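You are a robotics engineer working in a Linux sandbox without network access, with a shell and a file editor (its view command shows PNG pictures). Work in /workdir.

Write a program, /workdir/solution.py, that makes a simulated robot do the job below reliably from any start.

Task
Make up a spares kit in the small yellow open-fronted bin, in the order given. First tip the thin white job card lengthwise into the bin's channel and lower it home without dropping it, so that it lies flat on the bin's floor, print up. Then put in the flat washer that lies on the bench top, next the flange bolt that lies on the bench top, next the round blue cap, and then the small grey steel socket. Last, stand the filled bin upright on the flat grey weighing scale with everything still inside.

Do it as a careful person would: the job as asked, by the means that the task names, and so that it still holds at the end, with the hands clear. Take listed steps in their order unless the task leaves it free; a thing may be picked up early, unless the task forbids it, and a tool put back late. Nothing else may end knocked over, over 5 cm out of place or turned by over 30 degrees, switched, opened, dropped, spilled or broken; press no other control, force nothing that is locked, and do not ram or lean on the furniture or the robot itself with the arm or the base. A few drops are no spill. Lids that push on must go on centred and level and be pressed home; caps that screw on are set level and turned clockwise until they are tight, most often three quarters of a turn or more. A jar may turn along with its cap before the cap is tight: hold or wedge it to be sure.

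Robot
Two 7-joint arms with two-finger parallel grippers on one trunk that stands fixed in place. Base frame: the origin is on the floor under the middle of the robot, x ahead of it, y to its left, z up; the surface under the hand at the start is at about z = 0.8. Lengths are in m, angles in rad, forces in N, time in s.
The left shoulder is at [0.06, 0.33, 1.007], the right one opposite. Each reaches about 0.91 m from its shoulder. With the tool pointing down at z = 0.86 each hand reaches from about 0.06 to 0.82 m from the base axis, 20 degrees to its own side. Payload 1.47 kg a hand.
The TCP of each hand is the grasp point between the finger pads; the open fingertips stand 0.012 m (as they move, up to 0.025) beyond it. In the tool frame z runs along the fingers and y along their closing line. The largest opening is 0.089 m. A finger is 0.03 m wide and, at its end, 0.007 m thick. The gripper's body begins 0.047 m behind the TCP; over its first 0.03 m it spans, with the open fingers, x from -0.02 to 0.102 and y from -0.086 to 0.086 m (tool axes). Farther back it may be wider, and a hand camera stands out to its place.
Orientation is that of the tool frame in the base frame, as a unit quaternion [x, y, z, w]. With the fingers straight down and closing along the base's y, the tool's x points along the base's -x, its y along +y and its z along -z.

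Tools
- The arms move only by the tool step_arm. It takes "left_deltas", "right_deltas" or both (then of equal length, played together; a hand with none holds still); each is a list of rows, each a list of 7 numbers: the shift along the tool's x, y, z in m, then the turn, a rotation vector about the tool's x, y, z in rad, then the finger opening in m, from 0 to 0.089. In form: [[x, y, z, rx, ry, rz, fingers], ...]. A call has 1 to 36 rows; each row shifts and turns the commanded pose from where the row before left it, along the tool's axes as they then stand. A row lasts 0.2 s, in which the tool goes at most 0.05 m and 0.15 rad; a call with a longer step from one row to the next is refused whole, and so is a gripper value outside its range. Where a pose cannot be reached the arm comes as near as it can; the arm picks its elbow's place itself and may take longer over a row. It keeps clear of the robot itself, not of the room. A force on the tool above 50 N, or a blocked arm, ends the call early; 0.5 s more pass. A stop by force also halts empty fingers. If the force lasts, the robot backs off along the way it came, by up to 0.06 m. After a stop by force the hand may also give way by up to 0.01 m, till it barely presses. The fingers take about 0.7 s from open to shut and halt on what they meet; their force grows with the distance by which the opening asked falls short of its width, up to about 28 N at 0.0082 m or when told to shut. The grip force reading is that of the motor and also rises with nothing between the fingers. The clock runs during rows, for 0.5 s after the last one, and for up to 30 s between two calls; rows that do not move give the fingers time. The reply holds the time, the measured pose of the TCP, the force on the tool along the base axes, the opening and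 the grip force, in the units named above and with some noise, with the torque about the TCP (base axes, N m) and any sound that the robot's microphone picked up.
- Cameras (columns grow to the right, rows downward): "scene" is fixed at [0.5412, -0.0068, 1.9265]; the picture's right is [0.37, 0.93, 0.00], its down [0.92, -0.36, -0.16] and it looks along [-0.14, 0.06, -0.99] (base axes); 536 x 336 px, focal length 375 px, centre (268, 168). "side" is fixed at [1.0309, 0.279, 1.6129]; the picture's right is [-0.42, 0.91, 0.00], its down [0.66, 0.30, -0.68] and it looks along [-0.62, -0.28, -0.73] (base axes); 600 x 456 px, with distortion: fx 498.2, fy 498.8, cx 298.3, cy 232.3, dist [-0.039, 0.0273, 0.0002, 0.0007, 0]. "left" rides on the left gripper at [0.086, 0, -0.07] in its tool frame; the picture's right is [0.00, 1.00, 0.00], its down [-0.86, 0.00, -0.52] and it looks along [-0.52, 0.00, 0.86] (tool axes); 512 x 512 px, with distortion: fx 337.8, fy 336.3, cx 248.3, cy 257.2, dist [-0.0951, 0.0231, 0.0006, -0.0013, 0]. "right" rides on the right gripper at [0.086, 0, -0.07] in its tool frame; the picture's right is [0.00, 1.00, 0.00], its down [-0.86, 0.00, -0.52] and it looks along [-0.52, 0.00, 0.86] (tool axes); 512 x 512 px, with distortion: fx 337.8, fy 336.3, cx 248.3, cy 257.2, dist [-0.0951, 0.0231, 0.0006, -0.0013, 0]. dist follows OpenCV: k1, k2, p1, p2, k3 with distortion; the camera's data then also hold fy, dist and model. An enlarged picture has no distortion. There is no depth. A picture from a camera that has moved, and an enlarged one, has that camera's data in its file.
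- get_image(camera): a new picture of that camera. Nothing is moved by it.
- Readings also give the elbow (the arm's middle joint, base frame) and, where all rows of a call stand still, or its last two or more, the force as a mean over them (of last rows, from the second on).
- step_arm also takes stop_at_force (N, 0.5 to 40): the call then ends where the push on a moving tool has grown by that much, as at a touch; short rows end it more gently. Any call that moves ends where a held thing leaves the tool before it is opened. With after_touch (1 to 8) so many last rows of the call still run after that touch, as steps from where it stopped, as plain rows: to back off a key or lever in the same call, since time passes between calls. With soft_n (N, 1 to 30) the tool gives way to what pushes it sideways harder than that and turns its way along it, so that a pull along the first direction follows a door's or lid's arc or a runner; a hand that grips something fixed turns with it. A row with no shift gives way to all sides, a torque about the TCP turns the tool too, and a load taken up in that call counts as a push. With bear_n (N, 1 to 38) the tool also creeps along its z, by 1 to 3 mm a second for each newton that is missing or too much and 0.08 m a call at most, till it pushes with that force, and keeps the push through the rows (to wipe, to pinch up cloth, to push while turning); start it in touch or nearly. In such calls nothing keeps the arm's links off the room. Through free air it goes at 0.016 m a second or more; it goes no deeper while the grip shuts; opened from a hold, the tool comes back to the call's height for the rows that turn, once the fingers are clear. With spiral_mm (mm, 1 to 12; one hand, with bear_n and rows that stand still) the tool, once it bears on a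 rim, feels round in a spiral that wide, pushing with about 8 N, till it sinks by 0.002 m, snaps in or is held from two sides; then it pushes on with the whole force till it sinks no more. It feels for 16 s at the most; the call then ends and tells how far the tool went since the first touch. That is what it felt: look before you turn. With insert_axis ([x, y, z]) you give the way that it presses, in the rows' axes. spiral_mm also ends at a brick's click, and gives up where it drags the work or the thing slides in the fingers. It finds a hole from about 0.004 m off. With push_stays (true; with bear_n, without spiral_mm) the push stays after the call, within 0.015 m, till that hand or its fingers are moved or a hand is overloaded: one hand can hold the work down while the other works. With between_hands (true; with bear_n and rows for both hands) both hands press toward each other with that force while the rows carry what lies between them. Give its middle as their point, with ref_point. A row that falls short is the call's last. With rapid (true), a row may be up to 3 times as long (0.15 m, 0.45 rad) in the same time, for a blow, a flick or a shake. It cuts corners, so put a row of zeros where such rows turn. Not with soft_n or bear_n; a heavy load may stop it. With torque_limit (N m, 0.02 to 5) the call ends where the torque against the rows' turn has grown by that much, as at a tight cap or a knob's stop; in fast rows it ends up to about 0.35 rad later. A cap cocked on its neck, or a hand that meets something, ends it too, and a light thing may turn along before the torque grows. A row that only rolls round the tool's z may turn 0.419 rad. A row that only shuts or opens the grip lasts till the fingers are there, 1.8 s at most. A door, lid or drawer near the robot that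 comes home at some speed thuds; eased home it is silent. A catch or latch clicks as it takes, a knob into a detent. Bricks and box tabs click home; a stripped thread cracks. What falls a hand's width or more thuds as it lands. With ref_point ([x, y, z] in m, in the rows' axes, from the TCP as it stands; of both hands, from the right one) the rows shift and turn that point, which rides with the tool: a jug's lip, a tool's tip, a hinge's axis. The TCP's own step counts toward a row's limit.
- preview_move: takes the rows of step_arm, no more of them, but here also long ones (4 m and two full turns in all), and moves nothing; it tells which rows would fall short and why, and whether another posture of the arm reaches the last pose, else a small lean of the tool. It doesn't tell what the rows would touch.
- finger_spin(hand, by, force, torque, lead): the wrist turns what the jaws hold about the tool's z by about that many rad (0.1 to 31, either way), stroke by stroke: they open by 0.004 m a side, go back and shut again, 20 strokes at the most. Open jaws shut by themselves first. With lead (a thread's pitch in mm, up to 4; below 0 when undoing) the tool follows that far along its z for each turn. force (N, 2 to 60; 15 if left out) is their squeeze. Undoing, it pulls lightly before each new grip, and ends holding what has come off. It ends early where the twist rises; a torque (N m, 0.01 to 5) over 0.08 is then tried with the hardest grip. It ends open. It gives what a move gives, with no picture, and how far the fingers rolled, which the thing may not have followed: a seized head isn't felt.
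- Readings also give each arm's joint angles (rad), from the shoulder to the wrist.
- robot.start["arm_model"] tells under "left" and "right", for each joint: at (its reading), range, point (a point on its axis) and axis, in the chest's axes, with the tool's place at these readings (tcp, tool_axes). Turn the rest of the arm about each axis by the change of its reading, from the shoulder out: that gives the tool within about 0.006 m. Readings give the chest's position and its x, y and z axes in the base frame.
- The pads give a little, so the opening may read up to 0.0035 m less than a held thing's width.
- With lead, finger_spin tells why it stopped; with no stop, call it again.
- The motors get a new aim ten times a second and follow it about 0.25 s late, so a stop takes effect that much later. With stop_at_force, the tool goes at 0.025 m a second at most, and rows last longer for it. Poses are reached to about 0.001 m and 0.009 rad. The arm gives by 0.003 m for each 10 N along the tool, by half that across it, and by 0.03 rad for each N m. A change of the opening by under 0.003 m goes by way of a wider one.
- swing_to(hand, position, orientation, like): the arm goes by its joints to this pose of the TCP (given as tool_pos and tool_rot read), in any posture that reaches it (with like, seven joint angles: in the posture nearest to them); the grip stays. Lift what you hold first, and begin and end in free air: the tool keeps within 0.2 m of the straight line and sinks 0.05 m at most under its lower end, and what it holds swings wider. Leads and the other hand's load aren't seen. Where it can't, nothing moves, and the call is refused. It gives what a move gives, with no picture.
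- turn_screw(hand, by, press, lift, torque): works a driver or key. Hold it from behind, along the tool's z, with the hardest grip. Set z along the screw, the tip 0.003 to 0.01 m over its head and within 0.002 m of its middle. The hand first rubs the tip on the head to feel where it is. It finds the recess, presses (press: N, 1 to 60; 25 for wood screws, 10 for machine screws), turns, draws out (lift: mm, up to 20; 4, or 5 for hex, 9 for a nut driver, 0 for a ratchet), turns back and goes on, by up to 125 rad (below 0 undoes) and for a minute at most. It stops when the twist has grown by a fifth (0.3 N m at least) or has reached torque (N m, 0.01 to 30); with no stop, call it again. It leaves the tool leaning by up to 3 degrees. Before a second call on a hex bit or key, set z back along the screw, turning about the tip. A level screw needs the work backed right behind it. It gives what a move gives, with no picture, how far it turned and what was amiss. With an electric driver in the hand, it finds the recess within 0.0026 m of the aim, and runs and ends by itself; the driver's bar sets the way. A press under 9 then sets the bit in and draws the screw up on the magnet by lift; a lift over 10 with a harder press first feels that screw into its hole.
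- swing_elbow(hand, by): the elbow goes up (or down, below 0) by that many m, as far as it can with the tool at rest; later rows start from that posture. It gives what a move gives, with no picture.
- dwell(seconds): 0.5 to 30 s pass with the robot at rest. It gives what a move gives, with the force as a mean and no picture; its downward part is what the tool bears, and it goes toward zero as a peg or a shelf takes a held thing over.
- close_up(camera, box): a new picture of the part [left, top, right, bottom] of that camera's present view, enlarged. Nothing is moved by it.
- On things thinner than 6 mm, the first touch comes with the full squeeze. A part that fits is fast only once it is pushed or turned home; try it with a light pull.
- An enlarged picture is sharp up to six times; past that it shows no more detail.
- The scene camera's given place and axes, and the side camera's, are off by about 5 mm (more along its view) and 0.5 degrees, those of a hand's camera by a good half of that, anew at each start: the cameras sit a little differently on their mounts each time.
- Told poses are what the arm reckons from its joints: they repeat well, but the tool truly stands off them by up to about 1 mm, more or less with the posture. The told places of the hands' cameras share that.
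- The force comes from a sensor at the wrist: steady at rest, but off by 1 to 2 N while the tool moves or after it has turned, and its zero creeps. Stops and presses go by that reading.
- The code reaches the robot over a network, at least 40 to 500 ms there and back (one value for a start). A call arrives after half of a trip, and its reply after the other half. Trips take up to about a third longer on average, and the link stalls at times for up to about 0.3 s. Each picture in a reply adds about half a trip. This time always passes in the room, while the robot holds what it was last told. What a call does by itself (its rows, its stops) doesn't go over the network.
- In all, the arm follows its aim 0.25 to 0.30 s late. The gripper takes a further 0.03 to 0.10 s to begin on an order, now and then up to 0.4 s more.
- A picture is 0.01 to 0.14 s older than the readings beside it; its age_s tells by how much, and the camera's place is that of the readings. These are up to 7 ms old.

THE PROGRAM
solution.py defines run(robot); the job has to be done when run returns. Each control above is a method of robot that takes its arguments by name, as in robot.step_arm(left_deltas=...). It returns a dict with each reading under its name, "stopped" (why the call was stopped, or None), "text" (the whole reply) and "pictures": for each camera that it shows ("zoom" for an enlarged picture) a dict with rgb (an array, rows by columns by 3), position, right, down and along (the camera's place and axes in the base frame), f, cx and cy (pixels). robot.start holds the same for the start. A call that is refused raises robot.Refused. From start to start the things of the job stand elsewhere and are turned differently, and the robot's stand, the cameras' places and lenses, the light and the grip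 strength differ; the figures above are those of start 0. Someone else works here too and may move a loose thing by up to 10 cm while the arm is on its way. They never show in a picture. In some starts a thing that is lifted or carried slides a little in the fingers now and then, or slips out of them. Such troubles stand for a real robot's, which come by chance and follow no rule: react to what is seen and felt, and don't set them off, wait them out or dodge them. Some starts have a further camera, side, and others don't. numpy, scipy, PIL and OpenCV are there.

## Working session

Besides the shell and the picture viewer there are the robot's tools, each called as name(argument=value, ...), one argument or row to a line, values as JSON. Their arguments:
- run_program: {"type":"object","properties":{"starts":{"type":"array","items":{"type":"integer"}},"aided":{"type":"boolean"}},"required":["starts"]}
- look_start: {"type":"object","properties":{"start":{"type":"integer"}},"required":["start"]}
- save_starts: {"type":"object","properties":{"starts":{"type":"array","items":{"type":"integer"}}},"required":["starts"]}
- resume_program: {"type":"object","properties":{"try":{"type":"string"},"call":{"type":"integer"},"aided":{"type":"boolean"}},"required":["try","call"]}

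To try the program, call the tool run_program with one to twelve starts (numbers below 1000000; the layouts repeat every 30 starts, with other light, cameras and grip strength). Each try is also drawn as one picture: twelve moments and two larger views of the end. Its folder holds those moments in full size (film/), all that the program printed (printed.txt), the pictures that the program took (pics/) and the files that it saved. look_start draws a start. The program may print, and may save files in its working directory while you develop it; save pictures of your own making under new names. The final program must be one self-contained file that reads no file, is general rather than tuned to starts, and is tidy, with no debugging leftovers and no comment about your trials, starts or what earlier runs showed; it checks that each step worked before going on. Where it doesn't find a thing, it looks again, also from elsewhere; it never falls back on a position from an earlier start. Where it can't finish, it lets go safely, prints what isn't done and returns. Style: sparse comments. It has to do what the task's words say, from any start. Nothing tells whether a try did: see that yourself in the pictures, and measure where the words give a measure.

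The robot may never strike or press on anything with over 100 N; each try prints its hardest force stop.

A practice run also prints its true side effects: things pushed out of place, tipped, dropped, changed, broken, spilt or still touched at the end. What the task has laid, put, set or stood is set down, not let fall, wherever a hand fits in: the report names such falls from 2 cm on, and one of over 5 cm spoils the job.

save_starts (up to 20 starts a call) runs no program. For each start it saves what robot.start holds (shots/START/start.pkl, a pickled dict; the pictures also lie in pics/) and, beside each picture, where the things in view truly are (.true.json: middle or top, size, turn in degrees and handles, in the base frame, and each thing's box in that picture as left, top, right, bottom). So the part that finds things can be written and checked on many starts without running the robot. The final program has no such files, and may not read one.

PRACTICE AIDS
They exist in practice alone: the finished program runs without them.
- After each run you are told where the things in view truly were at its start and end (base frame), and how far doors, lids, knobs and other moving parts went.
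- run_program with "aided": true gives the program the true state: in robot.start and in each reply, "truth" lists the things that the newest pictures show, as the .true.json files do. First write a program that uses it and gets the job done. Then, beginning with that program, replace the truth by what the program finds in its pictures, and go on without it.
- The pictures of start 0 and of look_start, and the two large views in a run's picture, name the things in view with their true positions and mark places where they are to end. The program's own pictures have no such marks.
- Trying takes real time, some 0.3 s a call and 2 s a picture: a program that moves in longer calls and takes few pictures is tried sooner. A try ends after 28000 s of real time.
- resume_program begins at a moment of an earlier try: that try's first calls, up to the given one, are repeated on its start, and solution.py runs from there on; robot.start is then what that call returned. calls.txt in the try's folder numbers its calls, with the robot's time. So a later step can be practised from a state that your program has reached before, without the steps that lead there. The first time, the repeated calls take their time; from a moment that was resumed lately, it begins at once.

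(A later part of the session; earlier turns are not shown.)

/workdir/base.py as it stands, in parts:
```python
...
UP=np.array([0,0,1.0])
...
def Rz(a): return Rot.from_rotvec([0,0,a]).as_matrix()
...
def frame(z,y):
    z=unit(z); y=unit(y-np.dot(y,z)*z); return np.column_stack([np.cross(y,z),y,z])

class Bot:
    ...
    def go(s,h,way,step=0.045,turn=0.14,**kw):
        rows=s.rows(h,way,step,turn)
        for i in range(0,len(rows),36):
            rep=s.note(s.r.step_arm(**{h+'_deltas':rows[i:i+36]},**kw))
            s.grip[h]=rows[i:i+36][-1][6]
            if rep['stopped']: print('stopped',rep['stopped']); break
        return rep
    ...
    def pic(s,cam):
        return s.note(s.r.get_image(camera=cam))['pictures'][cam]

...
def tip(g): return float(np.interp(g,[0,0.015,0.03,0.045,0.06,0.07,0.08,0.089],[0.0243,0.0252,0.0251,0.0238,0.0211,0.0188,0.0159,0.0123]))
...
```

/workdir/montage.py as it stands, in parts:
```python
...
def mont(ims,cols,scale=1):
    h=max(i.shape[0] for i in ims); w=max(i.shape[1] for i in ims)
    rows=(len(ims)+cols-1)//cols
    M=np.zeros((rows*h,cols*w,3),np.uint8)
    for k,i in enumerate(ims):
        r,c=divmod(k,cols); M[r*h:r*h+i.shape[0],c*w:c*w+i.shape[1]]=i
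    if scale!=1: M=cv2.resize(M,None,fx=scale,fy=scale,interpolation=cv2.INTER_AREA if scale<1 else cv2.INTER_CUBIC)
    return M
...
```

```bash
cd /workdir; cat base.py; cat e1.py; cat montage.py m.py show_truth.py
```

```text
import numpy as np, cv2, pickle, time
from scipy.spatial.transform import Rotation as Rot

UP=np.array([0,0,1.0])
def unit(v):
    v=np.asarray(v,float); return v/np.linalg.norm(v)
def Rz(a): return Rot.from_rotvec([0,0,a]).as_matrix()
def rotv(axis,a): return Rot.from_rotvec(unit(axis)*a).as_matrix()
DOWN=np.diag([-1.0,1,-1])
def frame(z,y):
    z=unit(z); y=unit(y-np.dot(y,z)*z); return np.column_stack([np.cross(y,z),y,z])

class Bot:
    def __init__(s,robot):
        s.r=robot; s.last=robot.start; s.truth={}
        s.grip={h:min(0.089,max(0,robot.start[h+'_grip_width'])) for h in('left','right')}
        s.note(robot.start)
    def note(s,rep):
        if 'left_tool_pos' in rep: s.last=rep
        for t in rep.get('truth',[]) if isinstance(rep.get('truth'),list) else (rep.get('truth') or {}).get('things',[]):
            s.truth[t['name']+('_top' if 'top' in t else '')]=t
        return rep
    def pose(s,h):
        return np.array(s.last[h+'_tool_pos'],float),Rot.from_quat(s.last[h+'_tool_rot']).as_matrix()
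    def rows(s,h,way,step=0.045,turn=0.14):
        p,R=s.pose(h); g=s.grip[h]; out=[]
        for w in way:
            q=np.array(w[0],float) if w[0] is not None else p; Q=w[1] if w[1] is not None else R
            g1=w[2] if len(w)>2 and w[2] is not None else g
            rv=Rot.from_matrix(R.T@Q).as_rotvec()
            n=max(1,int(np.ceil(max(np.linalg.norm(q-p)/step,np.linalg.norm(rv)/turn))), w[3] if len(w)>3 else 1)
            for i in range(n):
                Ri=R@Rot.from_rotvec(rv*i/n).as_matrix()
                out.append([*map(float,Ri.T@(q-p)/n),*map(float,rv/n),float(g1)])
            p,R,g=q,Q,g1
        return out
    def go(s,h,way,step=0.045,turn=0.14,**kw):
        rows=s.rows(h,way,step,turn)
        for i in range(0,len(rows),36):
            rep=s.note(s.r.step_arm(**{h+'_deltas':rows[i:i+36]},**kw))
            s.grip[h]=rows[i:i+36][-1][6]
            if rep['stopped']: print('stopped',rep['stopped']); break
        return rep
    def say(s,h,tag=''):
        l=s.last
        print(tag,'t',l['t'],'p',np.round(l[h+'_tool_pos'],4),'q',np.round(l[h+'_tool_rot'],4),'F',l[h+'_contact_force'],'T',l[h+'_wrist_torque'],'w',l[h+'_grip_width'],'gf',l[h+'_grip_force'])
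    def pic(s,cam):
        return s.note(s.r.get_image(camera=cam))['pictures'][cam]

def project(p,X):
    X=np.asarray(X,float); d=X-np.asarray(p['position']); z=d@np.asarray(p['along']); x=d@np.asarray(p['right'])/z; y=d@np.asarray(p['down'])/z
    if 'dist' in p:
        k1,k2,p1,p2,k3=p['dist']; r2=x*x+y*y; g=1+k1*r2+k2*r2**2+k3*r2**3
        x,y=x*g+2*p1*x*y+p2*(r2+2*x*x), y*g+p1*(r2+2*y*y)+2*p2*x*y
    return np.stack([p['cx']+p['f']*x,p['cy']+p.get('fy',p['f'])*y],-1)
def zoom_at(b,cam,X,half):
    p=b.r.start['pictures'][cam]; u,v=project(p,X); d=np.linalg.norm(np.asarray(X)-p['position']); r=half/d*p['f']
    H,W=p['rgb'].shape[:2]
    return b.r.close_up(camera=cam,box=[int(max(0,u-r*W/H)),int(max(0,v-r)),int(min(W,u+r*W/H)),int(min(H,v+r))])['pictures']['zoom']
def tip(g): return float(np.interp(g,[0,0.015,0.03,0.045,0.06,0.07,0.08,0.089],[0.0243,0.0252,0.0251,0.0238,0.0211,0.0188,0.0159,0.0123]))
def rays(p,uv):
    uv=np.asarray(uv,float); x=(uv[...,0]-p['cx'])/p['f']; y=(uv[...,1]-p['cy'])/p.get('fy',p['f'])
    if 'dist' in p:
        k1,k2,p1,p2,k3=p['dist']; x0,y0=x,y
        for _ in range(8):
            r2=x*x+y*y; g=1+k1*r2+k2*r2**2+k3*r2**3
            x,y=(x0-2*p1*x*y-p2*(r2+2*x*x))/g,(y0-p1*(r2+2*y*y)-2*p2*x*y)/g
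    return x[...,None]*p['right']+y[...,None]*p['down']+p['along']
def onplane(p,uv,z):
    d=rays(p,uv); return p['position']+d*((z-p['position'][2])/d[...,2])[...,None]
def topview(p,x0,x1,y0,y1,z,res):
    X,Y=np.meshgrid(np.arange(x1,x0,-res),np.arange(y1,y0,-res),indexing='ij')
    uv=project(p,np.stack([X,Y,np.full_like(X,z)],-1)).astype(np.float32)
    return cv2.remap(p['rgb'],uv[...,0],uv[...,1],cv2.INTER_LINEAR)
H='left'
def run(robot):
    b=Bot(robot); T=b.truth
    b.go('right',[((0.3,-0.35,1.1),DOWN)])
    def binf():
        b.pic('side'); bn=T['small bolt bin']; return np.array([*bn['centre'][:2],0.8]),Rz(np.radians(bn['yaw']))
    c,B=binf()
    b.go(H,[(c+[0,0,0.15],DOWN,0.0)])
    for name,ax,dist,h in (('x+',(1,0),0.036,0.012),('x-',(-1,0),0.036,0.012),('back',(0,1),0.068,0.012),('front lo',(0,-1),0.066,0.007),('front hi',(0,-1),0.070,0.028)):
        d=B@np.array([*ax,0]); R=(B@DOWN) if ax[0] else Rz(np.pi/2)@B@DOWN
        z=np.array([0,0,h+tip(0)])
        b.go(H,[(c+[0,0,0.12],R,0.0),(c+z,R)],step=0.02)
        b.go(H,[(c+z+d*(dist-0.015),R),(c+z+d*dist,R,None,8),(None,None,None,2)],step=0.01); p=b.pose(H)[0]
        c1,B=binf(); print(name,'wall at',(p-c1)@d+0.015,'moved',(c1-c)@d,b.last[H+'_contact_force'])
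        c=c1; b.go(H,[(c+z,R),(c+[0,0,0.12],R)],step=0.02)
    R=Rz(np.pi/2)@B@DOWN
    for x,y in ((0,-0.085),(0.047,-0.085),(0.047,-0.07),(0.047,0)):
        P=c+B@np.array([x,y,0])
        b.go(H,[(P+[0,0,0.11],R)]); b.go(H,[(P+[0,0,0.04],R)],step=0.004,stop_at_force=1.5); print(x,y,'top',b.pose(H)[0][2]-tip(0))
        b.go(H,[(P+[0,0,0.12],R)]); c,B=binf()
    P=c+B@np.array([0.046,0.003,0])
    b.go(H,[(P+[0,0,0.12],R,0.03),(P+[0,0,0.072],R,0.03)],step=0.02); b.go(H,[(None,None,0.0,4)]); b.say(H)
    b.go(H,[(P+[0,0,0.12],R)],step=0.01); b.say(H); binf(); print(T['small bolt bin'])
    zoom_at(b,'side',c+[0,0,0.09],0.09)
import sys,cv2,numpy as np,pickle
def mont(ims,cols,scale=1):
    h=max(i.shape[0] for i in ims); w=max(i.shape[1] for i in ims)
    rows=(len(ims)+cols-1)//cols
    M=np.zeros((rows*h,cols*w,3),np.uint8)
    for k,i in enumerate(ims):
        r,c=divmod(k,cols); M[r*h:r*h+i.shape[0],c*w:c*w+i.shape[1]]=i
    if scale!=1: M=cv2.resize(M,None,fx=scale,fy=scale,interpolation=cv2.INTER_AREA if scale<1 else cv2.INTER_CUBIC)
    return M
if __name__=='__main__':
    cam=sys.argv[1]; ss=[int(a) for a in sys.argv[3:]]
    ims=[]
    for s in ss:
        st=pickle.load(open(f'shots/{s}/start.pkl','rb'))
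        im=st['pictures'][cam]['rgb'][:,:,::-1].copy()
        cv2.putText(im,str(s),(5,20),0,0.7,(0,0,255),2); ims.append(im)
    cv2.imwrite(sys.argv[2],mont(ims,3))
import sys,cv2
from montage import mont
out,cols,scale=sys.argv[1],int(sys.argv[2]),float(sys.argv[3])
ims=[]
for f in sys.argv[4:]:
    im=cv2.imread(f); cv2.putText(im,f.split('/')[-1][:-4],(5,20),0,0.6,(0,0,255),2); ims.append(im)
cv2.imwrite(out,mont(ims,cols,scale))
import json,glob,pickle
for s in range(30):
    th={}
    for f in glob.glob(f'shots/{s}/pics/*.true.json'):
        for t in json.load(open(f))['things']:
            k=t['name']+('_top' if 'top' in t else '')
            if k not in th or 'size' in t: th[k]=t
    st=pickle.load(open(f'shots/{s}/start.pkl','rb'))
    print('--',s,list(st['pictures']),st['left_tool_pos'],st['right_tool_pos'], st['arm_model']['left']['point'][0], st['chest position'][2])
    out=[]
    for k,t in th.items():
        if k.endswith('_top'): continue
        if 'size' not in t: print('    ',t); continue
        out.append(f"{k.split()[-1]} {t['centre'][0]},{t['centre'][1]},{t['yaw']:.0f}"+(f" {t['size']}" if s==0 else ''))
    print('    ',' | '.join(out))
```

```bash
cd /workdir; python3 show_truth.py | cut -c1-420; ls runs/017_start23 runs/017_start23/pics | head -60
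```

```text
-- 0 ['scene', 'right', 'left', 'side'] [0.332, 0.2076, 1.14] [0.3733, -0.1173, 1.143] [0.06, 0.33, 0.0] 1.0068
     card 0.415,0.367,-102 [0.127, 0.076, 0.0] | washer 0.409,0.11,178 [0.03, 0.026, 0.002] | bolt 0.341,-0.132,87 [0.019, 0.049, 0.017] | cap 0.383,0.208,68 [0.028, 0.027, 0.016] | socket 0.605,0.351,-10 [0.019, 0.018, 0.028] | bin 0.583,0.052,180 [0.097, 0.161, 0.075] | scale 0.456,-0.319,-36 [0.17, 0.22, 0.018]
-- 1 ['scene', 'right', 'left', 'side'] [0.3577, 0.2935, 1.1412] [0.3202, -0.0232, 1.1707] [0.06, 0.33, 0.0] 1.0069
     card 0.363,0.317,-70 | washer 0.601,0.079,-64 | bolt 0.346,0.027,-80 | cap 0.489,0.408,-70 | socket 0.64,0.201,-14 | bin 0.439,0.152,-123 | scale 0.465,-0.149,27
-- 2 ['scene', 'right', 'left', 'side'] [0.3405, 0.313, 1.115] [0.3185, -0.0306, 1.1552] [0.06, 0.33, 0.0] 1.0069
     {'name': 'bench scale tare button', 'centre': [0.524, -0.222, 0.819], 'handles': [[0.524, -0.222, 0.821]], 'moves': 'slides', 'axis': [0.0, 0.0, -1.0], 'now': -0.0, 'shut_open': [0.0, 0.002], 'box': [130, 225, 138, 231]}
     card 0.429,0.51,-14 | washer 0.445,0.011,33 | bolt 0.375,0.115,-64 | cap 0.331,0.34,-67 | socket 0.561,0.262,-68 | bin 0.53,0.142,-75 | scale 0.423,-0.209,50
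-- 3 ['scene', 'right', 'left', 'side'] [0.3322, 0.2075, 1.1767] [0.3844, -0.0764, 1.1408] [0.06, 0.33, 0.0] 1.007
     {'name': 'bench scale tare button', 'centre': [0.515, -0.127, 0.819], 'handles': [[0.515, -0.127, 0.821]], 'moves': 'slides', 'axis': [0.0, 0.0, -1.0], 'now': -0.0, 'shut_open': [0.0, 0.002], 'box': [219, 204, 226, 209]}
     card 0.548,0.384,-110 | washer 0.527,0.032,1 | bolt 0.452,0.11,127 | cap 0.52,0.283,166 | socket 0.529,0.105,128 | bin 0.62,0.052,180 | scale 0.464,-0.215,117
-- 4 ['scene', 'right', 'left', 'side'] [0.2923, 0.2613, 1.1883] [0.3913, -0.0238, 1.16] [0.06, 0.33, 0.0] 1.007
     {'name': 'bench scale tare button', 'centre': [0.402, -0.112, 0.819], 'handles': [[0.402, -0.112, 0.821]], 'moves': 'slides', 'axis': [0.0, 0.0, -1.0], 'now': -0.0, 'shut_open': [0.0, 0.002], 'box': [243, 293, 251, 300]}
     card 0.473,0.349,-150 | washer 0.508,0.235,40 | bolt 0.391,0.14,91 | cap 0.47,0.18,163 | socket 0.663,0.45,-128 | bin 0.476,0.023,-4 | scale 0.432,-0.209,165
-- 5 ['scene', 'right', 'left', 'side'] [0.3433, 0.1882, 1.1139] [0.3738, -0.1171, 1.1404] [0.06, 0.33, 0.0] 1.0069
     {'name': 'bench scale tare button', 'centre': [0.558, -0.192, 0.819], 'handles': [[0.558, -0.192, 0.821]], 'moves': 'slides', 'axis': [0.0, 0.0, -1.0], 'now': -0.0, 'shut_open': [0.0, 0.002], 'box': [220, 180, 228, 187]}
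     card 0.596,0.353,-126 | washer 0.531,-0.023,38 | bolt 0.481,-0.115,-61 | cap 0.553,0.237,167 | socket 0.509,0.32,-29 | bin 0.642,0.116,8 | scale 0.512,-0.283,121
-- 6 ['scene', 'right', 'left', 'side'] [0.3891, 0.3236, 1.1026] [0.4582, -0.0666, 1.1674] [0.06, 0.33, 0.0] 1.0069
     card 0.637,0.413,-2 | washer 0.466,0.07,-103 | bolt 0.43,0.254,-8 | cap 0.681,0.232,69 | socket 0.729,0.535,-158 | bin 0.655,0.129,71 | scale 0.498,-0.268,-15 | stamp 0.68,-0.146,-90
-- 7 ['scene', 'right', 'left', 'side'] [0.2989, 0.2523, 1.1657] [0.3194, -0.021, 1.173] [0.06, 0.33, 0.0] 1.007
     {'name': 'bench scale tare button', 'centre': [0.498, -0.023, 0.819], 'handles': [[0.498, -0.023, 0.821]], 'moves': 'slides', 'axis': [0.0, 0.0, -1.0], 'now': -0.0, 'shut_open': [0.0, 0.002], 'box': [228, 330, 239, 339]}
     card 0.495,0.413,79 | washer 0.418,0.241,-77 | bolt 0.426,0.154,-160 | cap 0.664,0.177,-138 | socket 0.68,0.28,-106 | bin 0.55,0.125,-163 | scale 0.419,-0.088,97
-- 8 ['scene', 'right', 'left', 'side'] [0.3655, 0.1396, 1.1484] [0.3728, -0.1206, 1.1391] [0.06, 0.33, 0.0] 1.0071
     {'name': 'bench scale tare button', 'centre': [0.448, -0.377, 0.819], 'handles': [[0.448, -0.377, 0.821]], 'moves': 'slides', 'axis': [0.0, 0.0, -1.0], 'now': -0.0, 'shut_open': [0.0, 0.002], 'box': [127, 371, 138, 382]}
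     card 0.395,0.119,0 | washer 0.431,0.01,-152 | bolt 0.418,-0.135,142 | cap 0.507,0.212,26 | socket 0.704,0.145,148 | bin 0.592,0.04,-163 | scale 0.515,-0.3,-74
-- 9 ['scene', 'right', 'left', 'side'] [0.3817, 0.2618, 1.0954] [0.3864, -0.0643, 1.182] [0.06, 0.33, 0.0] 1.0071
     {'name': 'bench scale tare button', 'centre': [0.335, -0.289, 0.819], 'handles': [[0.335, -0.289, 0.821]], 'moves': 'slides', 'axis': [0.0, 0.0, -1.0], 'now': -0.0, 'shut_open': [0.0, 0.002], 'box': [248, 172, 255, 177]}
     {'name': 'left bench drawer', 'centre': [0.494, 0.3, 0.675], 'handles': [[0.274, 0.3, 0.7]], 'moves': 'slides', 'axis': [-1.0, 0.0, 0.0], 'now': 0.0, 'shut_open': [0.0, 0.38]}
     card 0.464,0.342,-162 | washer 0.371,0.186,-96 | bolt 0.484,-0.129,-74 | cap 0.604,0.184,22 | socket 0.585,0.281,66 | bin 0.51,0.066,112 | scale 0.418,-0.348,-158
-- 10 ['scene', 'right', 'left', 'side'] [0.3881, 0.4625, 1.1614] [0.3881, 0.0532, 1.1206] [0.06, 0.33, 0.0] 1.0069
     {'name': 'bench scale tare button', 'centre': [0.485, -0.007, 0.819], 'handles': [[0.485, -0.007, 0.821]], 'moves': 'slides', 'axis': [0.0, 0.0, -1.0], 'now': -0.0, 'shut_open': [0.0, 0.002], 'box': [186, 220, 194, 226]}
     {'name': 'sponge', 'centre': [0.65, 0.05, 0.816], 'corners': [[0.699, 0.072, 0.803], [0.611, 0.087, 0.803], [0.601, 0.028, 0.817], [0.689, 0.013, 0.829]], 'top_z': 0.832, 'box': [102, 246, 154, 288]}
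     card 0.375,0.568,-64 | washer 0.319,0.315,74 | bolt 0.296,0.154,72 | cap 0.407,0.312,-60 | socket 0.626,0.374,34 | bin 0.599,0.242,173 | scale 0.397,-0.058,88 | stamp 0.58,-0.057,-90
-- 11 ['scene', 'right', 'left', 'side'] [0.312, 0.2375, 1.1876] [0.3177, -0.0395, 1.1573] [0.06, 0.33, 0.0] 1.0071
     {'name': 'bench scale tare button', 'centre': [0.386, -0.228, 0.819], 'handles': [[0.386, -0.228, 0.821]], 'moves': 'slides', 'axis': [0.0, 0.0, -1.0], 'now': -0.0, 'shut_open': [0.0, 0.002], 'box': [177, 237, 185, 243]}
     card 0.443,0.349,-162 | washer 0.265,0.158,147 | bolt 0.316,0.212,82 | cap 0.372,0.153,-150 | socket 0.484,0.46,141 | bin 0.605,0.111,-126 | scale 0.451,-0.307,-173
-- 12 ['scene', 'right', 'left', 'side'] [0.339, 0.1957, 1.139] [0.3851, -0.0707, 1.1645] [0.06, 0.33, 0.0] 1.0069
     card 0.519,0.407,57 | washer 0.589,0.154,-83 | bolt 0.326,0.117,-35 | cap 0.468,0.075,-179 | socket 0.629,0.235,106 | bin 0.57,0.002,180 | scale 0.405,-0.351,-85
-- 13 ['scene', 'right', 'left', 'side'] [0.3528, 0.1691, 1.1562] [0.3751, -0.1121, 1.1917] [0.06, 0.33, 0.0] 1.0069
     card 0.457,0.27,177 | washer 0.474,-0.166,137 | bolt 0.402,-0.192,-36 | cap 0.539,0.341,-98 | socket 0.526,0.076,136 | bin 0.406,0.122,-72 | scale 0.393,-0.394,-89
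-- 14 ['scene', 'right', 'left', 'side'] [0.3092, 0.2404, 1.186] [0.3204, 0.001, 1.1954] [0.06, 0.33, 0.0] 1.0071
     {'name': 'bench scale tare button', 'centre': [0.432, -0.062, 0.819], 'handles': [[0.432, -0.062, 0.821]], 'moves': 'slides', 'axis': [0.0, 0.0, -1.0], 'now': -0.0, 'shut_open': [0.0, 0.002], 'box': [214, 276, 224, 282]}
     card 0.392,0.428,89 | washer 0.472,0.261,160 | bolt 0.61,0.065,-124 | cap 0.507,0.458,170 | socket 0.685,0.077,-89 | bin 0.448,0.155,-88 | scale 0.46,-0.16,163
-- 15 ['scene', 'right', 'left', 'side'] [0.3366, 0.2007, 1.1384] [0.3682, -0.1336, 1.145] [0.06, 0.33, 0.0] 1.007
     card 0.467,0.125,47 | washer 0.581,0.165,109 | bolt 0.452,-0.063,-98 | cap 0.642,0.161,-98 | socket 0.544,0.248,61 | bin 0.624,0.011,-5 | scale 0.524,-0.351,-72
-- 16 ['scene', 'right', 'left', 'side'] [0.354, 0.2984, 1.1155] [0.3167, -0.0454, 1.1374] [0.06, 0.33, 0.0] 1.007
     {'name': 'bench scale tare button', 'centre': [0.355, -0.05, 0.819], 'handles': [[0.355, -0.05, 0.821]], 'moves': 'slides', 'axis': [0.0, 0.0, -1.0], 'now': -0.0, 'shut_open': [0.0, 0.002], 'box': [213, 215, 222, 221]}
     card 0.412,0.477,-131 | washer 0.492,0.16,87 | bolt 0.349,0.065,151 | cap 0.442,0.167,44 | socket 0.629,0.475,25 | bin 0.679,0.172,-78 | scale 0.439,-0.108,-157
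-- 17 ['scene', 'right', 'left', 'side'] [0.3187, 0.3352, 1.1532] [0.4625, 0.014, 1.1061] [0.06, 0.33, 0.0] 1.007
     {'name': 'sponge', 'centre': [0.7, 0.0, 0.816], 'corners': [[0.749, 0.022, 0.803], [0.661, 0.037, 0.803], [0.651, -0.022, 0.817], [0.739, -0.037, 0.829]], 'top_z': 0.832, 'box': [101, 264, 149, 301]}
     card 0.393,0.608,-37 | washer 0.487,0.031,13 | bolt 0.471,0.25,71 | cap 0.616,0.178,77 | socket 0.532,0.546,-92 | bin 0.571,0.381,-48 | scale 0.399,-0.139,-109 | stamp 0.63,-0.117,-90 | pad 0.77,-0.142,-90
-- 18 ['scene', 'right', 'left', 'side'] [0.3951, 0.4107, 1.1549] [0.3883, 0.0472, 1.0993] [0.06, 0.33, 0.0] 1.0069
     {'name': 'bench scale tare button', 'centre': [0.303, -0.094, 0.819], 'handles': [[0.303, -0.094, 0.821]], 'moves': 'slides', 'axis': [0.0, 0.0, -1.0], 'now': -0.0, 'shut_open': [0.0, 0.002], 'box': [191, 273, 200, 280]}
     {'name': 'sponge', 'centre': [0.65, 0.05, 0.816], 'corners': [[0.699, 0.072, 0.803], [0.611, 0.087, 0.803], [0.601, 0.028, 0.817], [0.689, 0.013, 0.829]], 'top_z': 0.832, 'box': [303, 345, 348, 399]}
     card 0.365,0.603,49 | washer 0.343,0.235,-155 | bolt 0.465,0.302,79 | cap 0.609,0.474,-80 | socket 0.448,0.372,111 | bin 0.499,0.163,26 | scale 0.402,-0.07,-109 | stamp 0.58,-0.115,-90
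-- 19 ['scene', 'right', 'left', 'side'] [0.36, 0.1545, 1.0886] [0.3577, -0.1598, 1.1925] [0.06, 0.33, 0.0] 1.0069
     {'name': 'left bench drawer', 'centre': [0.494, 0.25, 0.675], 'handles': [[0.274, 0.25, 0.7]], 'moves': 'slides', 'axis': [-1.0, 0.0, 0.0], 'now': 0.0, 'shut_open': [0.0, 0.38]}
     card 0.405,0.049,-165 | washer 0.516,0.132,51 | bolt 0.374,-0.236,165 | cap 0.475,0.282,34 | socket 0.526,0.069,-74 | bin 0.547,-0.072,-174 | scale 0.532,-0.313,4
-- 20 ['scene', 'right', 'left', 'side'] [0.4038, 0.2264, 1.1665] [0.3587, -0.1559, 1.103] [0.06, 0.33, 0.0] 1.007
     {'name': 'bench scale tare button', 'centre': [0.414, -0.473, 0.819], 'handles': [[0.414, -0.473, 0.821]], 'moves': 'slides', 'axis': [0.0, 0.0, -1.0], 'now': -0.0, 'shut_open': [0.0, 0.002], 'box': [50, 303, 61, 310]}
     card 0.584,0.301,80 | washer 0.618,-0.142,-77 | bolt 0.491,0.113,-87 | cap 0.58,0.207,19 | socket 0.663,0.101,-19 | bin 0.58,0.002,180 | scale 0.436,-0.373,-45
-- 21 ['scene', 'right', 'left', 'side'] [0.4616, 0.4807, 1.1224] [0.3178, 0.0409, 1.1573] [0.06, 0.33, 0.0] 1.007
     {'name': 'bench scale tare button', 'centre': [0.384, -0.193, 0.819], 'handles': [[0.384, -0.193, 0.821]], 'moves': 'slides', 'axis': [0.0, 0.0, -1.0], 'now': -0.0, 'shut_open': [0.0, 0.002], 'box': [146, 284, 154, 290]}
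     card 0.488,0.501,-158 | washer 0.457,0.354,-39 | bolt 0.359,0.102,-134 | cap 0.34,0.214,-131 | socket 0.649,0.383,26 | bin 0.508,0.155,42 | scale 0.401,-0.092,-42 | nut 0.834,0.462,-90 | cap 0.848,0.37,-90
-- 22 ['scene', 'right', 'left', 'side'] [0.3652, 0.2835, 1.1468] [0.4991, -0.0779, 1.1219] [0.06, 0.33, 0.0] 1.007
     {'name': 'bench scale tare button', 'centre': [0.554, -0.149, 0.819], 'handles': [[0.554, -0.149, 0.821]], 'moves': 'slides', 'axis': [0.0, 0.0, -1.0], 'now': -0.0, 'shut_open': [0.0, 0.002], 'box': [181, 227, 189, 234]}
     {'name': 'sponge', 'centre': [0.75, 0.0, 0.816], 'corners': [[0.799, 0.022, 0.803], [0.711, 0.037, 0.803], [0.701, -0.022, 0.817], [0.789, -0.037, 0.829]], 'top_z': 0.832, 'box': [129, 303, 192, 362]}
     card 0.42,0.377,158 | washer 0.402,-0.06,162 | bolt 0.413,0.194,-174 | cap 0.681,0.301,71 | socket 0.637,0.303,-142 | bin 0.549,0.065,177 | scale 0.476,-0.215,98 | stamp 0.68,-0.215,-90
-- 23 ['scene', 'right', 'left', 'side'] [0.3274, 0.2149, 1.1921] [0.3829, -0.0827, 1.1875] [0.06, 0.33, 0.0] 1.007
     card 0.357,0.356,-98 | washer 0.401,0.001,171 | bolt 0.365,0.139,-1 | cap 0.34,0.062,163 | socket 0.449,0.3,113 | bin 0.505,0.022,-17 | scale 0.349,-0.242,-50
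-- 24 ['scene', 'right', 'left', 'side'] [0.3501, 0.3689, 1.1599] [0.388, -0.0537, 1.1305] [0.06, 0.33, 0.0] 1.0069
     {'name': 'bench scale tare button', 'centre': [0.515, -0.299, 0.819], 'handles': [[0.515, -0.299, 0.821]], 'moves': 'slides', 'axis': [0.0, 0.0, -1.0], 'now': -0.0, 'shut_open': [0.0, 0.002], 'box': [185, 159, 192, 165]}
     {'name': 'sponge', 'centre': [0.7, 0.0, 0.816], 'corners': [[0.749, 0.022, 0.803], [0.661, 0.037, 0.803], [0.651, -0.022, 0.817], [0.739, -0.037, 0.829]], 'top_z': 0.832, 'box': [127, 258, 173, 295]}
     card 0.416,0.36,-77 | washer 0.38,0.102,-165 | bolt 0.346,0.05,-92 | cap 0.507,0.094,-94 | socket 0.58,0.379,-30 | bin 0.511,0.201,-110 | scale 0.47,-0.207,-7 | stamp 0.63,-0.149,-90
-- 25 ['scene', 'right', 'left', 'side'] [0.3535, 0.1683, 1.1651] [0.3805, -0.0936, 1.1957] [0.06, 0.33, 0.0] 1.007
     card 0.381,0.389,-123 | washer 0.4,0.138,-166 | bolt 0.323,0.064,118 | cap 0.613,0.283,97 | socket 0.556,0.052,-17 | bin 0.447,0.03,167 | scale 0.416,-0.434,-106
-- 26 ['scene', 'right', 'left', 'side'] [0.3354, 0.2018, 1.1272] [0.3783, -0.1008, 1.1933] [0.06, 0.33, 0.0] 1.0069
     card 0.456,0.314,-66 | washer 0.471,0.154,-5 | bolt 0.326,-0.019,115 | cap 0.68,0.321,-61 | socket 0.541,0.246,-76 | bin 0.482,-0.109,-172 | scale 0.428,-0.351,21
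-- 27 ['scene', 'right', 'left', 'side'] [0.3136, 0.2346, 1.1815] [0.378, -0.1032, 1.122] [0.06, 0.33, 0.0] 1.007
     {'name': 'sponge', 'centre': [0.65, -0.05, 0.816], 'corners': [[0.699, -0.028, 0.803], [0.611, -0.013, 0.803], [0.601, -0.072, 0.817], [0.689, -0.087, 0.829]], 'top_z': 0.832, 'box': [311, 334, 361, 391]}
     card 0.35,0.382,57 | washer 0.519,0.2,-16 | bolt 0.539,-0.125,-134 | cap 0.343,0.165,49 | socket 0.527,0.405,-37 | bin 0.399,0.011,-118 | scale 0.437,-0.351,6 | stamp 0.58,-0.257,-90
-- 28 ['scene', 'right', 'left', 'side'] [0.3403, 0.1935, 1.193] [0.3801, -0.0969, 1.1754] [0.06, 0.33, 0.0] 1.0071
     {'name': 'bench scale tare button', 'centre': [0.351, -0.358, 0.819], 'handles': [[0.351, -0.358, 0.821]], 'moves': 'slides', 'axis': [0.0, 0.0, -1.0], 'now': -0.0, 'shut_open': [0.0, 0.002], 'box': [211, 127, 219, 132]}
     card 0.3,0.427,75 | washer 0.33,-0.044,22 | bolt 0.554,-0.02,-142 | cap 0.444,0.202,-38 | socket 0.598,0.239,-2 | bin 0.424,0.031,-6 | scale 0.415,-0.278,-71 | stamp 0.58,-0.276,-90
-- 29 ['scene', 'right', 'left', 'side'] [0.4852, 0.4485, 1.0937] [0.4628, 0.0038, 1.0928] [0.06, 0.33, 0.0] 1.0069
     {'name': 'sponge', 'centre': [0.7, 0.05, 0.816], 'corners': [[0.749, 0.072, 0.803], [0.661, 0.087, 0.803], [0.651, 0.028, 0.817], [0.739, 0.013, 0.829]], 'top_z': 0.832, 'box': [222, 377, 275, 444]}
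     {'name': 'left bench drawer', 'centre': [0.494, 0.35, 0.675], 'handles': [[0.274, 0.35, 0.7]], 'moves': 'slides', 'axis': [-1.0, 0.0, 0.0], 'now': 0.0, 'shut_open': [0.0, 0.38]}
     {'name': 'bench scale tare button', 'centre': [0.478, -0.338, 0.819], 'handles': [[0.478, -0.338, 0.821]], 'moves': 'slides', 'axis': [0.0, 0.0, -1.0], 'now': -0.0, 'shut_open': [0.0, 0.002], 'box': [85, 274, 94, 281]}
     card 0.401,0.415,85 | washer 0.319,0.373,-111 | bolt 0.324,0.045,-6 | cap 0.602,0.22,91 | socket 0.478,0.445,-56 | bin 0.499,0.21,-20 | scale 0.425,-0.25,-2 | stamp 0.63,-0.105,-90 | nut 0.834,0.512,-90 | cap 0.848,0.42,-90 | nut 0.834,0.328,-90 | pad 0.77,-0.13,-90
runs/017_start23:
calls.txt
film
film.png
pics
printed.txt
solution.py

runs/017_start23/pics:
000_left.json
000_left.png
000_right.json
000_right.png
000_scene.json
000_scene.png
000_side.json
000_side.png
002_side.json
002_side.png
008_side.json
008_side.png
013_side.json
013_side.png
018_side.json
018_side.png
024_side.json
024_side.png
029_side.json
029_side.png
035_side.json
035_side.png
040_side.json
040_side.png
045_side.json
045_side.png
049_side.json
049_side.png
054_side.json
054_side.png
055_zoom.json
055_zoom.png
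```

View /workdir/start0/pics/000_side.png

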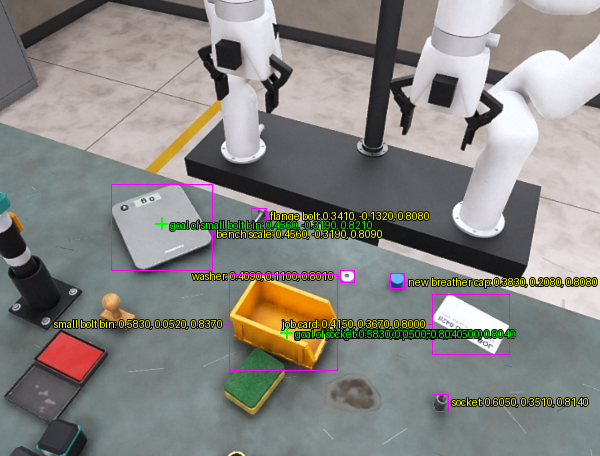

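View /workdir/start0/pics/000_scene.png

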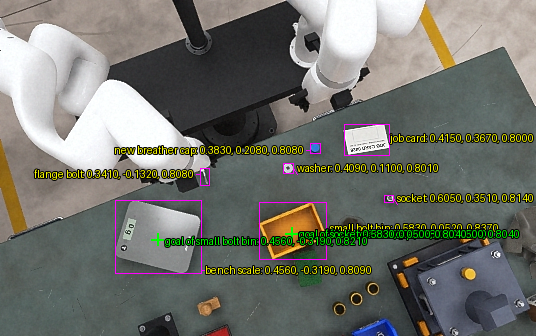

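```bash
cd /workdir; diff <(cat base.py) runs/016_start8/solution.py | head -80; cat runs/016_start8/printed.txt | cut -c1-300 | tail -30; cat runs/014_start8/calls.txt | cut -c1-160| tail -30
```

```text
74a75,94
> H='left'
> def card(b,tag=''):
>     b.pic(H); t=b.truth['job card']; bn=b.truth['small bolt bin']
>     c=np.array(t['centre']); R=Rz(np.radians(bn['yaw']))
>     print(tag,'card',t['yaw'],'tilt',t['tilt'],t['foot_top_z'],'inbin',np.round(R.T@(c-bn['centre'])*1000)[:2],'bin',bn['centre'],bn['yaw'],bn['tilt'],'F',b.last[H+'_contact_force'])
>     return c,np.radians(t['yaw'])
> def run(robot):
>     b=Bot(robot); T=b.truth; b.pic(H)
>     bn=T['small bolt bin']; B=Rz(np.radians(bn['yaw'])); bc=np.array([*bn['centre'][:2],0.804])
>     back=B[:,1]; W=lambda s,h:bc+back*(0.0715-s)+UP*h
>     w=0.03; c=0.011
>     def pose(s,h,phi):
>         phi=np.radians(phi); z=back*np.cos(phi)-UP*np.sin(phi); n=back*np.sin(phi)+UP*np.cos(phi)
>         return W(s/1000,h/1000)-z*(tip(w)-c)+n*w/2,frame(z,n),w
>     b.go(H,[pose(185,100,42),pose(182,37,42)],step=0.02); print(b.last['left_joint angles']); card(b,'ready')
>     for s,h,phi in ((166,38,42),(158,50,42),(135,50,42),(116.5,50,42),(116.5,50,65),(120,41,72),(123,30,82),(125,20,90),(126,14,91),(127,13,91),(129,13,91)):
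>         b.go(H,[pose(s,h,phi)],step=0.002,turn=0.04); card(b,(s,h,phi))
>         if b.last[H+'_contact_force'][2]>6: break
>     b.go(H,[pose(128,25,91)],step=0.002); card(b,'up')
>     b.go(H,[pose(128,90,91)],step=0.01); card(b,'up')
[0.279, 0.257, -0.152, 2.206, 1.337, 0.803, -0.616]
ready card -73.0 tilt 17 [0.804, 0.842] inbin [ -0. -34.] bin [0.592, 0.04, 0.837] -163.0 0 F [-0.6, -1.3, 0.4]
(166, 38, 42) card -73.0 tilt 17 [0.804, 0.842] inbin [ -0. -34.] bin [0.592, 0.04, 0.837] -163.0 0 F [-0.8, -1.3, 0.5]
(158, 50, 42) card -73.0 tilt 23 [0.804, 0.853] inbin [  0. -27.] bin [0.592, 0.04, 0.837] -163.0 0 F [-0.7, -1.4, 0.3]
(135, 50, 42) card -73.0 tilt 22 [0.804, 0.851] inbin [ 1. -1.] bin [0.592, 0.04, 0.837] -163.0 0 F [-0.8, -1.1, 0.5]
(116.5, 50, 42) card -73.0 tilt 21 [0.804, 0.851] inbin [ 1. 17.] bin [0.592, 0.04, 0.837] -163.0 0 F [-0.8, -1.4, 0.3]
(116.5, 50, 65) card -73.0 tilt 20 [0.804, 0.848] inbin [ 1. 16.] bin [0.593, 0.039, 0.837] -163.0 0 F [-0.4, -1.5, 0.6]
(120, 41, 72) card -73.0 tilt 0 [0.804, 0.804] inbin [-0. 13.] bin [0.593, 0.039, 0.837] -163.0 0 F [-0.7, -1.3, 0.7]
(123, 30, 82) card -73.0 tilt 0 [0.804, 0.804] inbin [-0. 13.] bin [0.593, 0.039, 0.837] -163.0 0 F [-0.6, -1.5, 0.8]
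(125, 20, 90) card -73.0 tilt 0 [0.804, 0.804] inbin [-0. 13.] bin [0.593, 0.039, 0.837] -163.0 0 F [-0.3, -1.2, 0.8]
(126, 14, 91) card -73.0 tilt 0 [0.804, 0.804] inbin [-0. 13.] bin [0.593, 0.039, 0.837] -163.0 0 F [-0.5, -1.3, 0.9]
(127, 13, 91) card -73.0 tilt 0 [0.804, 0.804] inbin [-0. 13.] bin [0.593, 0.039, 0.837] -163.0 0 F [-0.5, -1.3, 0.7]
(129, 13, 91) card -73.0 tilt 0 [0.804, 0.804] inbin [ 1. 12.] bin [0.593, 0.039, 0.837] -163.0 0 F [-0.5, -1.3, 0.7]
up card -73.0 tilt 0 [0.804, 0.804] inbin [ 1. 12.] bin [0.593, 0.039, 0.837] -163.0 0 F [-0.5, -1.4, 0.6]
up card -73.0 tilt 0 [0.804, 0.804] inbin [ 1. 12.] bin [0.593, 0.039, 0.837] -163.0 0 F [-0.5, -1.3, 0.6]
1 2.7 s step_arm
2 5.0 s step_arm
3 6.6 s step_arm
4 9.3 s step_arm
5 10.3 s step_arm
6 10.5 s get_image
7 12.0 s step_arm
8 14.2 s step_arm
9 15.9 s step_arm
10 18.3 s step_arm
11 18.5 s get_image
12 26.5 s step_arm
13 27.5 s step_arm
14 27.7 s get_image
15 30.4 s step_arm
16 30.6 s get_image
17 32.8 s step_arm
18 33.0 s get_image
19 33.3 s close_up
20 35.2 s step_arm
21 35.4 s get_image
22 38.2 s step_arm
23 38.4 s get_image
24 38.8 s close_up
```

```bash
cd /workdir; diff <(cat base.py) runs/014_start8/solution.py | head -100
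```

```text
74a75,110
> H='left'
> def card(b,tag=''):
>     b.pic(H); t=b.truth['job card']; bn=b.truth['small bolt bin']
>     c=np.array(t['centre']); R=Rz(np.radians(bn['yaw']))
>     print(tag,'card',c,t['yaw'],'tilt',t['tilt'],t['foot_top_z'],'inbin',np.round(R.T@(c-bn['centre'])*1000)[:2],'bin',bn['centre'],bn['yaw'],bn['tilt'],'F',b.last[H+'_contact_force'])
>     return c,np.radians(t['yaw'])
> def run(robot):
>     b=Bot(robot); T=b.truth
>     b.go('right',[((0.3,-0.35,1.1),DOWN)])
>     t=T['job card']; c=np.array(t['centre'])
>     P=lambda z:np.array([c[0]+0.02,c[1],z])
>     R=DOWN
>     b.go(H,[(P(0.85),R,0.03),(P(0.826),R,0.03)])
>     b.note(robot.step_arm(left_deltas=[[0,0,0,0,0,0,0.03]]*4,bear_n=8))
>     b.note(robot.step_arm(left_deltas=[[0.003,0,0,0,0,0,0.03]]*10,bear_n=8))
>     b.go(H,[(P(0.85),R)])
>     c,a=card(b)
>     u=np.array([np.cos(a),np.sin(a),0]); u*=np.sign(u[0]); R=Rz(np.arctan2(u[1],u[0]))@DOWN
>     e=c-u*(0.0635+0.001)
>     b.go(H,[((e[0],e[1],0.86),R,0.089)])
>     b.go(H,[((e[0],e[1],0.811),R,0.089),(None,None,None,2)],step=0.01)
>     b.go(H,[(None,None,0.066,4)]); b.say(H)
>     p,R=b.pose(H)
>     far=R.T@(c+u*0.0635-p); print('far in tool',far)
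>     b.go(H,[((e[0],e[1],0.97),R)],step=0.02); card(b)
>     bn=T['small bolt bin']; B=Rz(np.radians(bn['yaw'])); bc=np.array([*bn['centre'][:2],0.804])
>     back=B[:,1]; W=lambda s,h:bc+back*(0.0715-s)+UP*h
>     yaw=np.arctan2(back[1],back[0])%(2*np.pi)
>     th=np.radians(20); Rt=Rz(yaw)@rotv([0,1,0],th)@DOWN
>     b.go(H,[((0.45,0.12,0.99),Rz(yaw/3)@DOWN),((0.5,0.12,0.99),Rz(yaw*2/3)@DOWN),(W(0.045,0.1)-Rt@far,Rt)]); print(b.last['left_joint angles']); card(b,'hover')
>     b.go(H,[(W(0.045,0.02)-Rt@far,Rt)],step=0.01); card(b,'low')
>     b.go(H,[(W(0.045,0.001)-Rt@far,Rt),(None,None,None,2)],step=0.004); card(b,'down')
>     zoom_at(b,'side',W(0.1,0.04),0.08)
>     b.go(H,[(None,None,0.089,4)]); card(b,'open')
>     p,R=b.pose(H); b.go(H,[(p-back*0.025+UP*0.01,R),(p-back*0.025+UP*0.08,R)],step=0.01); card(b,'left')
>     zoom_at(b,'side',W(0.1,0.04),0.08)
```

```bash
cd /workdir; cat > e1.py <<'EOF'
H='left'
def card(b,tag=''):
    b.pic(H); t=b.truth['job card']; bn=b.truth['small bolt bin']
    c=np.array(t['centre']); R=Rz(np.radians(bn['yaw']))
    print(tag,'card',t['yaw'],'tilt',t['tilt'],t['foot_top_z'],'inbin',np.round(R.T@(c-bn['centre'])*1000)[:2],'bin',bn['centre'],bn['yaw'],bn['tilt'],'F',b.last[H+'_contact_force'])
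    return c,np.radians(t['yaw'])
def run(robot):
    b=Bot(robot); T=b.truth; b.pic(H)
    bn=T['small bolt bin']; B=Rz(np.radians(bn['yaw'])); bc=np.array([*bn['centre'][:2],0.804])
    back=B[:,1]; W=lambda s,h:bc+back*(0.0765-s)+UP*h
    w=0.07
    def pose(s,h,phi,c=12):
        phi=np.radians(phi); z=back*np.cos(phi)-UP*np.sin(phi); n=back*np.sin(phi)+UP*np.cos(phi)
        return W(s/1000,h/1000)-z*(tip(w)-c/1000)+n*w/2,frame(z,n),w
    E=lambda th:(127*np.cos(np.radians(th)),127*np.sin(np.radians(th)))
    b.go(H,[pose(190,100,42),pose(187,37,42)],step=0.02); print(b.last['left_joint angles']); card(b,'ready')
    way=[(171,38,42),(163,50,42),(140,50,42)]+[(*E(th),phi,c) for th,phi,c in ((23,42,12),(22,55,18),(16,68,20),(10,76,18),(5,80,8.5))]+[(130,11,80,8.5),(132,11,80,8.5)]
    for a in way:
        b.go(H,[pose(*a)],step=0.002,turn=0.04); card(b,np.round(a))
        if b.last[H+'_contact_force'][2]>6: break
    b.go(H,[pose(134,25,80)],step=0.002); card(b,'up')
    b.go(H,[pose(134,110,80)],step=0.01); card(b,'up')
EOF
cat base.py e1.py > solution.py
```

```text
(no output)
```

resume_program(
  try="014_start8",
  call=24,
  aided=true,
)

```text
start 8: the program ran to its end; ended at 75 s after 27 calls; force stops 0; side effects: none; picture: runs/018_start8/film.png
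truly, at the start (base frame, m): job card middle [0.395, 0.119, 0.8], turned 0.0 degrees; small bolt bin top [0.593, 0.038, 0.804], turned -163.0 degrees; washer middle [0.431, 0.01, 0.801], turned -152.0 degrees; flange bolt middle [0.418, -0.135, 0.808], turned 142.0 degrees; new breather cap middle [0.507, 0.212, 0.808], turned 26.0 degrees; socket middle [0.704, 0.145, 0.814], turned 148.0 degrees; small bolt bin middle [0.592, 0.04, 0.837], turned -163.0 degrees; bench scale middle [0.515, -0.3, 0.809], turned -74.0 degrees; bench scale tare button middle [0.448, -0.377, 0.819], slid to -0.0 (shut 0.0, open 0.002)
truly, at the end (base frame, m): job card middle [0.597, 0.026, 0.804], turned -73.0 degrees; small bolt bin top [0.593, 0.036, 0.804], turned -163.0 degrees; washer middle [0.431, 0.01, 0.801], turned -152.0 degrees; flange bolt middle [0.418, -0.135, 0.808], turned 142.0 degrees; new breather cap middle [0.507, 0.212, 0.808], turned 26.0 degrees; socket middle [0.704, 0.145, 0.814], turned 148.0 degrees; small bolt bin middle [0.593, 0.038, 0.837], turned -163.0 degrees; bench scale middle [0.515, -0.3, 0.809], turned -74.0 degrees; sponge middle [0.75, 0.0, 0.816]; bronze bush middle [0.878, 0.095, 0.815], turned -90.0 degrees; bronze bush middle [0.87, 0.15, 0.815], turned -90.0 degrees; bench scale tare button middle [0.448, -0.377, 0.819], slid to -0.0 (shut 0.0, open 0.002); bronze bush middle [0.886, 0.04, 0.815], turned -90.0 degrees; left bench drawer middle [0.544, 0.3, 0.675], slid to 0.0 (shut 0.0, open 0.38); rubber stamp middle [0.68, -0.269, 0.839], turned -90.0 degrees; spare battery pack middle [0.91, -0.189, 0.829], turned -82.0 degrees
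truly, parts that move: bench scale tare button slides from 0 (shut) to 2 (open) mm: -0 at the start, -0 to -0 on the way, -0 at the end; left bench drawer slides from 0 (shut) to 380 (open) mm: 0 at the start, 0 to 0 on the way, 0 at the end
[0.281, 0.255, -0.11, 2.183, 1.337, 0.77, -0.578]
ready card -73.0 tilt 17 [0.804, 0.842] inbin [ -0. -34.] bin [0.592, 0.04, 0.837] -163.0 0 F [-0.7, -1.2, 0.5]
[171  38  42] card -73.0 tilt 17 [0.804, 0.842] inbin [ -0. -34.] bin [0.592, 0.04, 0.837] -163.0 0 F [-0.7, -1.2, 0.5]
[163  50  42] card -73.0 tilt 23 [0.804, 0.853] inbin [  0. -27.] bin [0.592, 0.04, 0.837] -163.0 0 F [-0.7, -1.3, 0.4]
[140  50  42] card -73.0 tilt 21 [0.804, 0.85] inbin [0. 0.] bin [0.592, 0.04, 0.837] -163.0 0 F [-0.9, -1.2, 0.4]
[117.  50.  42.  12.] card -73.0 tilt 23 [0.804, 0.853] inbin [-1. 18.] bin [0.592, 0.04, 0.837] -163.0 0 F [-0.7, -1.3, 0.5]
[118.  48.  55.  18.] card -73.0 tilt 22 [0.804, 0.851] inbin [-2. 18.] bin [0.592, 0.04, 0.837] -163.0 0 F [-0.3, -1.0, 0.4]
[122.  35.  68.  20.] card -73.0 tilt 14 [0.804, 0.836] inbin [-1. 15.] bin [0.593, 0.039, 0.837] -163.0 0 F [-0.6, -1.3, 0.7]
[125.  22.  76.  18.] card -73.0 tilt 7 [0.804, 0.819] inbin [-1. 14.] bin [0.593, 0.038, 0.837] -163.0 0 F [-0.6, -1.2, 0.7]
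[127.  11.  80.   8.] card -73.0 tilt 0 [0.804, 0.804] inbin [-0. 13.] bin [0.593, 0.037, 0.837] -163.0 0 F [-0.5, -0.8, 0.9]
[130.  11.  80.   8.] card -73.0 tilt 0 [0.804, 0.804] inbin [-0. 13.] bin [0.593, 0.037, 0.837] -163.0 0 F [-0.5, -1.4, 0.7]
[132.  11.  80.   8.] card -73.0 tilt 0 [0.804, 0.804] inbin [-0. 14.] bin [0.593, 0.038, 0.837] -163.0 0 F [-0.4, -1.3, 0.7]
up card -73.0 tilt 0 [0.804, 0.804] inbin [-0. 13.] bin [0.593, 0.038, 0.837] -163.0 0 F [-0.4, -1.4, 0.5]
up card -73.0 tilt 0 [0.804, 0.804] inbin [-0. 13.] bin [0.593, 0.038, 0.837] -163.0 0 F [-0.2, -1.2, 0.7]
```

```bash
cd /workdir
python3 - <<'EOF'
import pickle,cv2,numpy as np
from montage import mont
ims=[]
for s in (1,5,9,13,17,21,25,28,29,20,14,10):
    st=pickle.load(open(f'shots/{s}/start.pkl','rb'))
    im=st['pictures']['left']['rgb'][:340,:,::-1].copy()
    cv2.putText(im,str(s),(5,20),0,0.7,(0,0,255),2); ims.append(im)
cv2.imwrite('v/a.png',mont(ims,3))
st=pickle.load(open(f'shots/0/start.pkl','rb'))
print(st['arm_model']['left']); print(st.keys()); print({k:v for k,v in st['pictures']['left'].items() if k!='rgb'})
EOF
```

```text
{'at': [1.1753, -0.67143, -0.45797, 2.04553, -0.28222, 1.71007, -2.37487], 'range': [[-3.05433, 3.05433], [-2.02458, 2.05949], [-3.05433, 3.05433], [-0.05236, 3.15905], [-3.05433, 3.05433], [-1.65806, 3.10669], [-3.05433, 3.05433]], 'point': [[0.06, 0.33, 0.0], [0.06, 0.33, 0.0], [-0.0102, 0.4982, 0.2294], [0.0254, 0.4731, 0.2587], [0.2772, 0.2604, 0.3798], [0.2772, 0.2604, 0.3798], [0.3319, 0.2078, 0.2828]], 'axis': [[0.0, 0.0, -1.0], [0.9228, 0.3853, 0.0], [0.2397, -0.5741, -0.7829], [0.6943, 0.6651, -0.2751], [-0.7132, 0.6872, -0.1384], [0.6938, 0.7202, 0.0007], [-0.0002, -0.0008, 1.0]], 'slides': [False, False, False, False, False, False, False], 'tcp':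 [0.3319, 0.2079, 0.133], 'tool_axes': [[-1.0, 0.0001, -0.0002], [0.0001, 1.0, 0.0008], [0.0002, 0.0008, -1.0]]}
dict_keys(['stopped', 'text', 't', 'left_tool_pos', 'left_tool_rot', 'left_contact_force', 'left_wrist_torque', 'left_grip_width', 'left_grip_force', 'left_joint angles', 'left_elbow', 'right_tool_pos', 'right_tool_rot', 'right_contact_force', 'right_wrist_torque', 'right_grip_width', 'right_grip_force', 'right_joint angles', 'right_elbow', 'chest position', 'chest axes', 'pictures', 'arm_model'])
{'position': array([0.246 , 0.2076, 1.2101]), 'right': array([7.0e-04, 1.0e+00, 1.6e-03]), 'down': array([ 0.8555, -0.0015,  0.5177]), 'along': array([ 0.5177,  0.001 , -0.8555]), 'f': 337.8, 'cx': 248.3, 'cy': 257.2, 'fy': 336.3, 'dist': array([-0.0951,  0.0231,  0.0006, -0.0013,  0.    ]), 'model': 'radial', 'age_s': 0.034}
```

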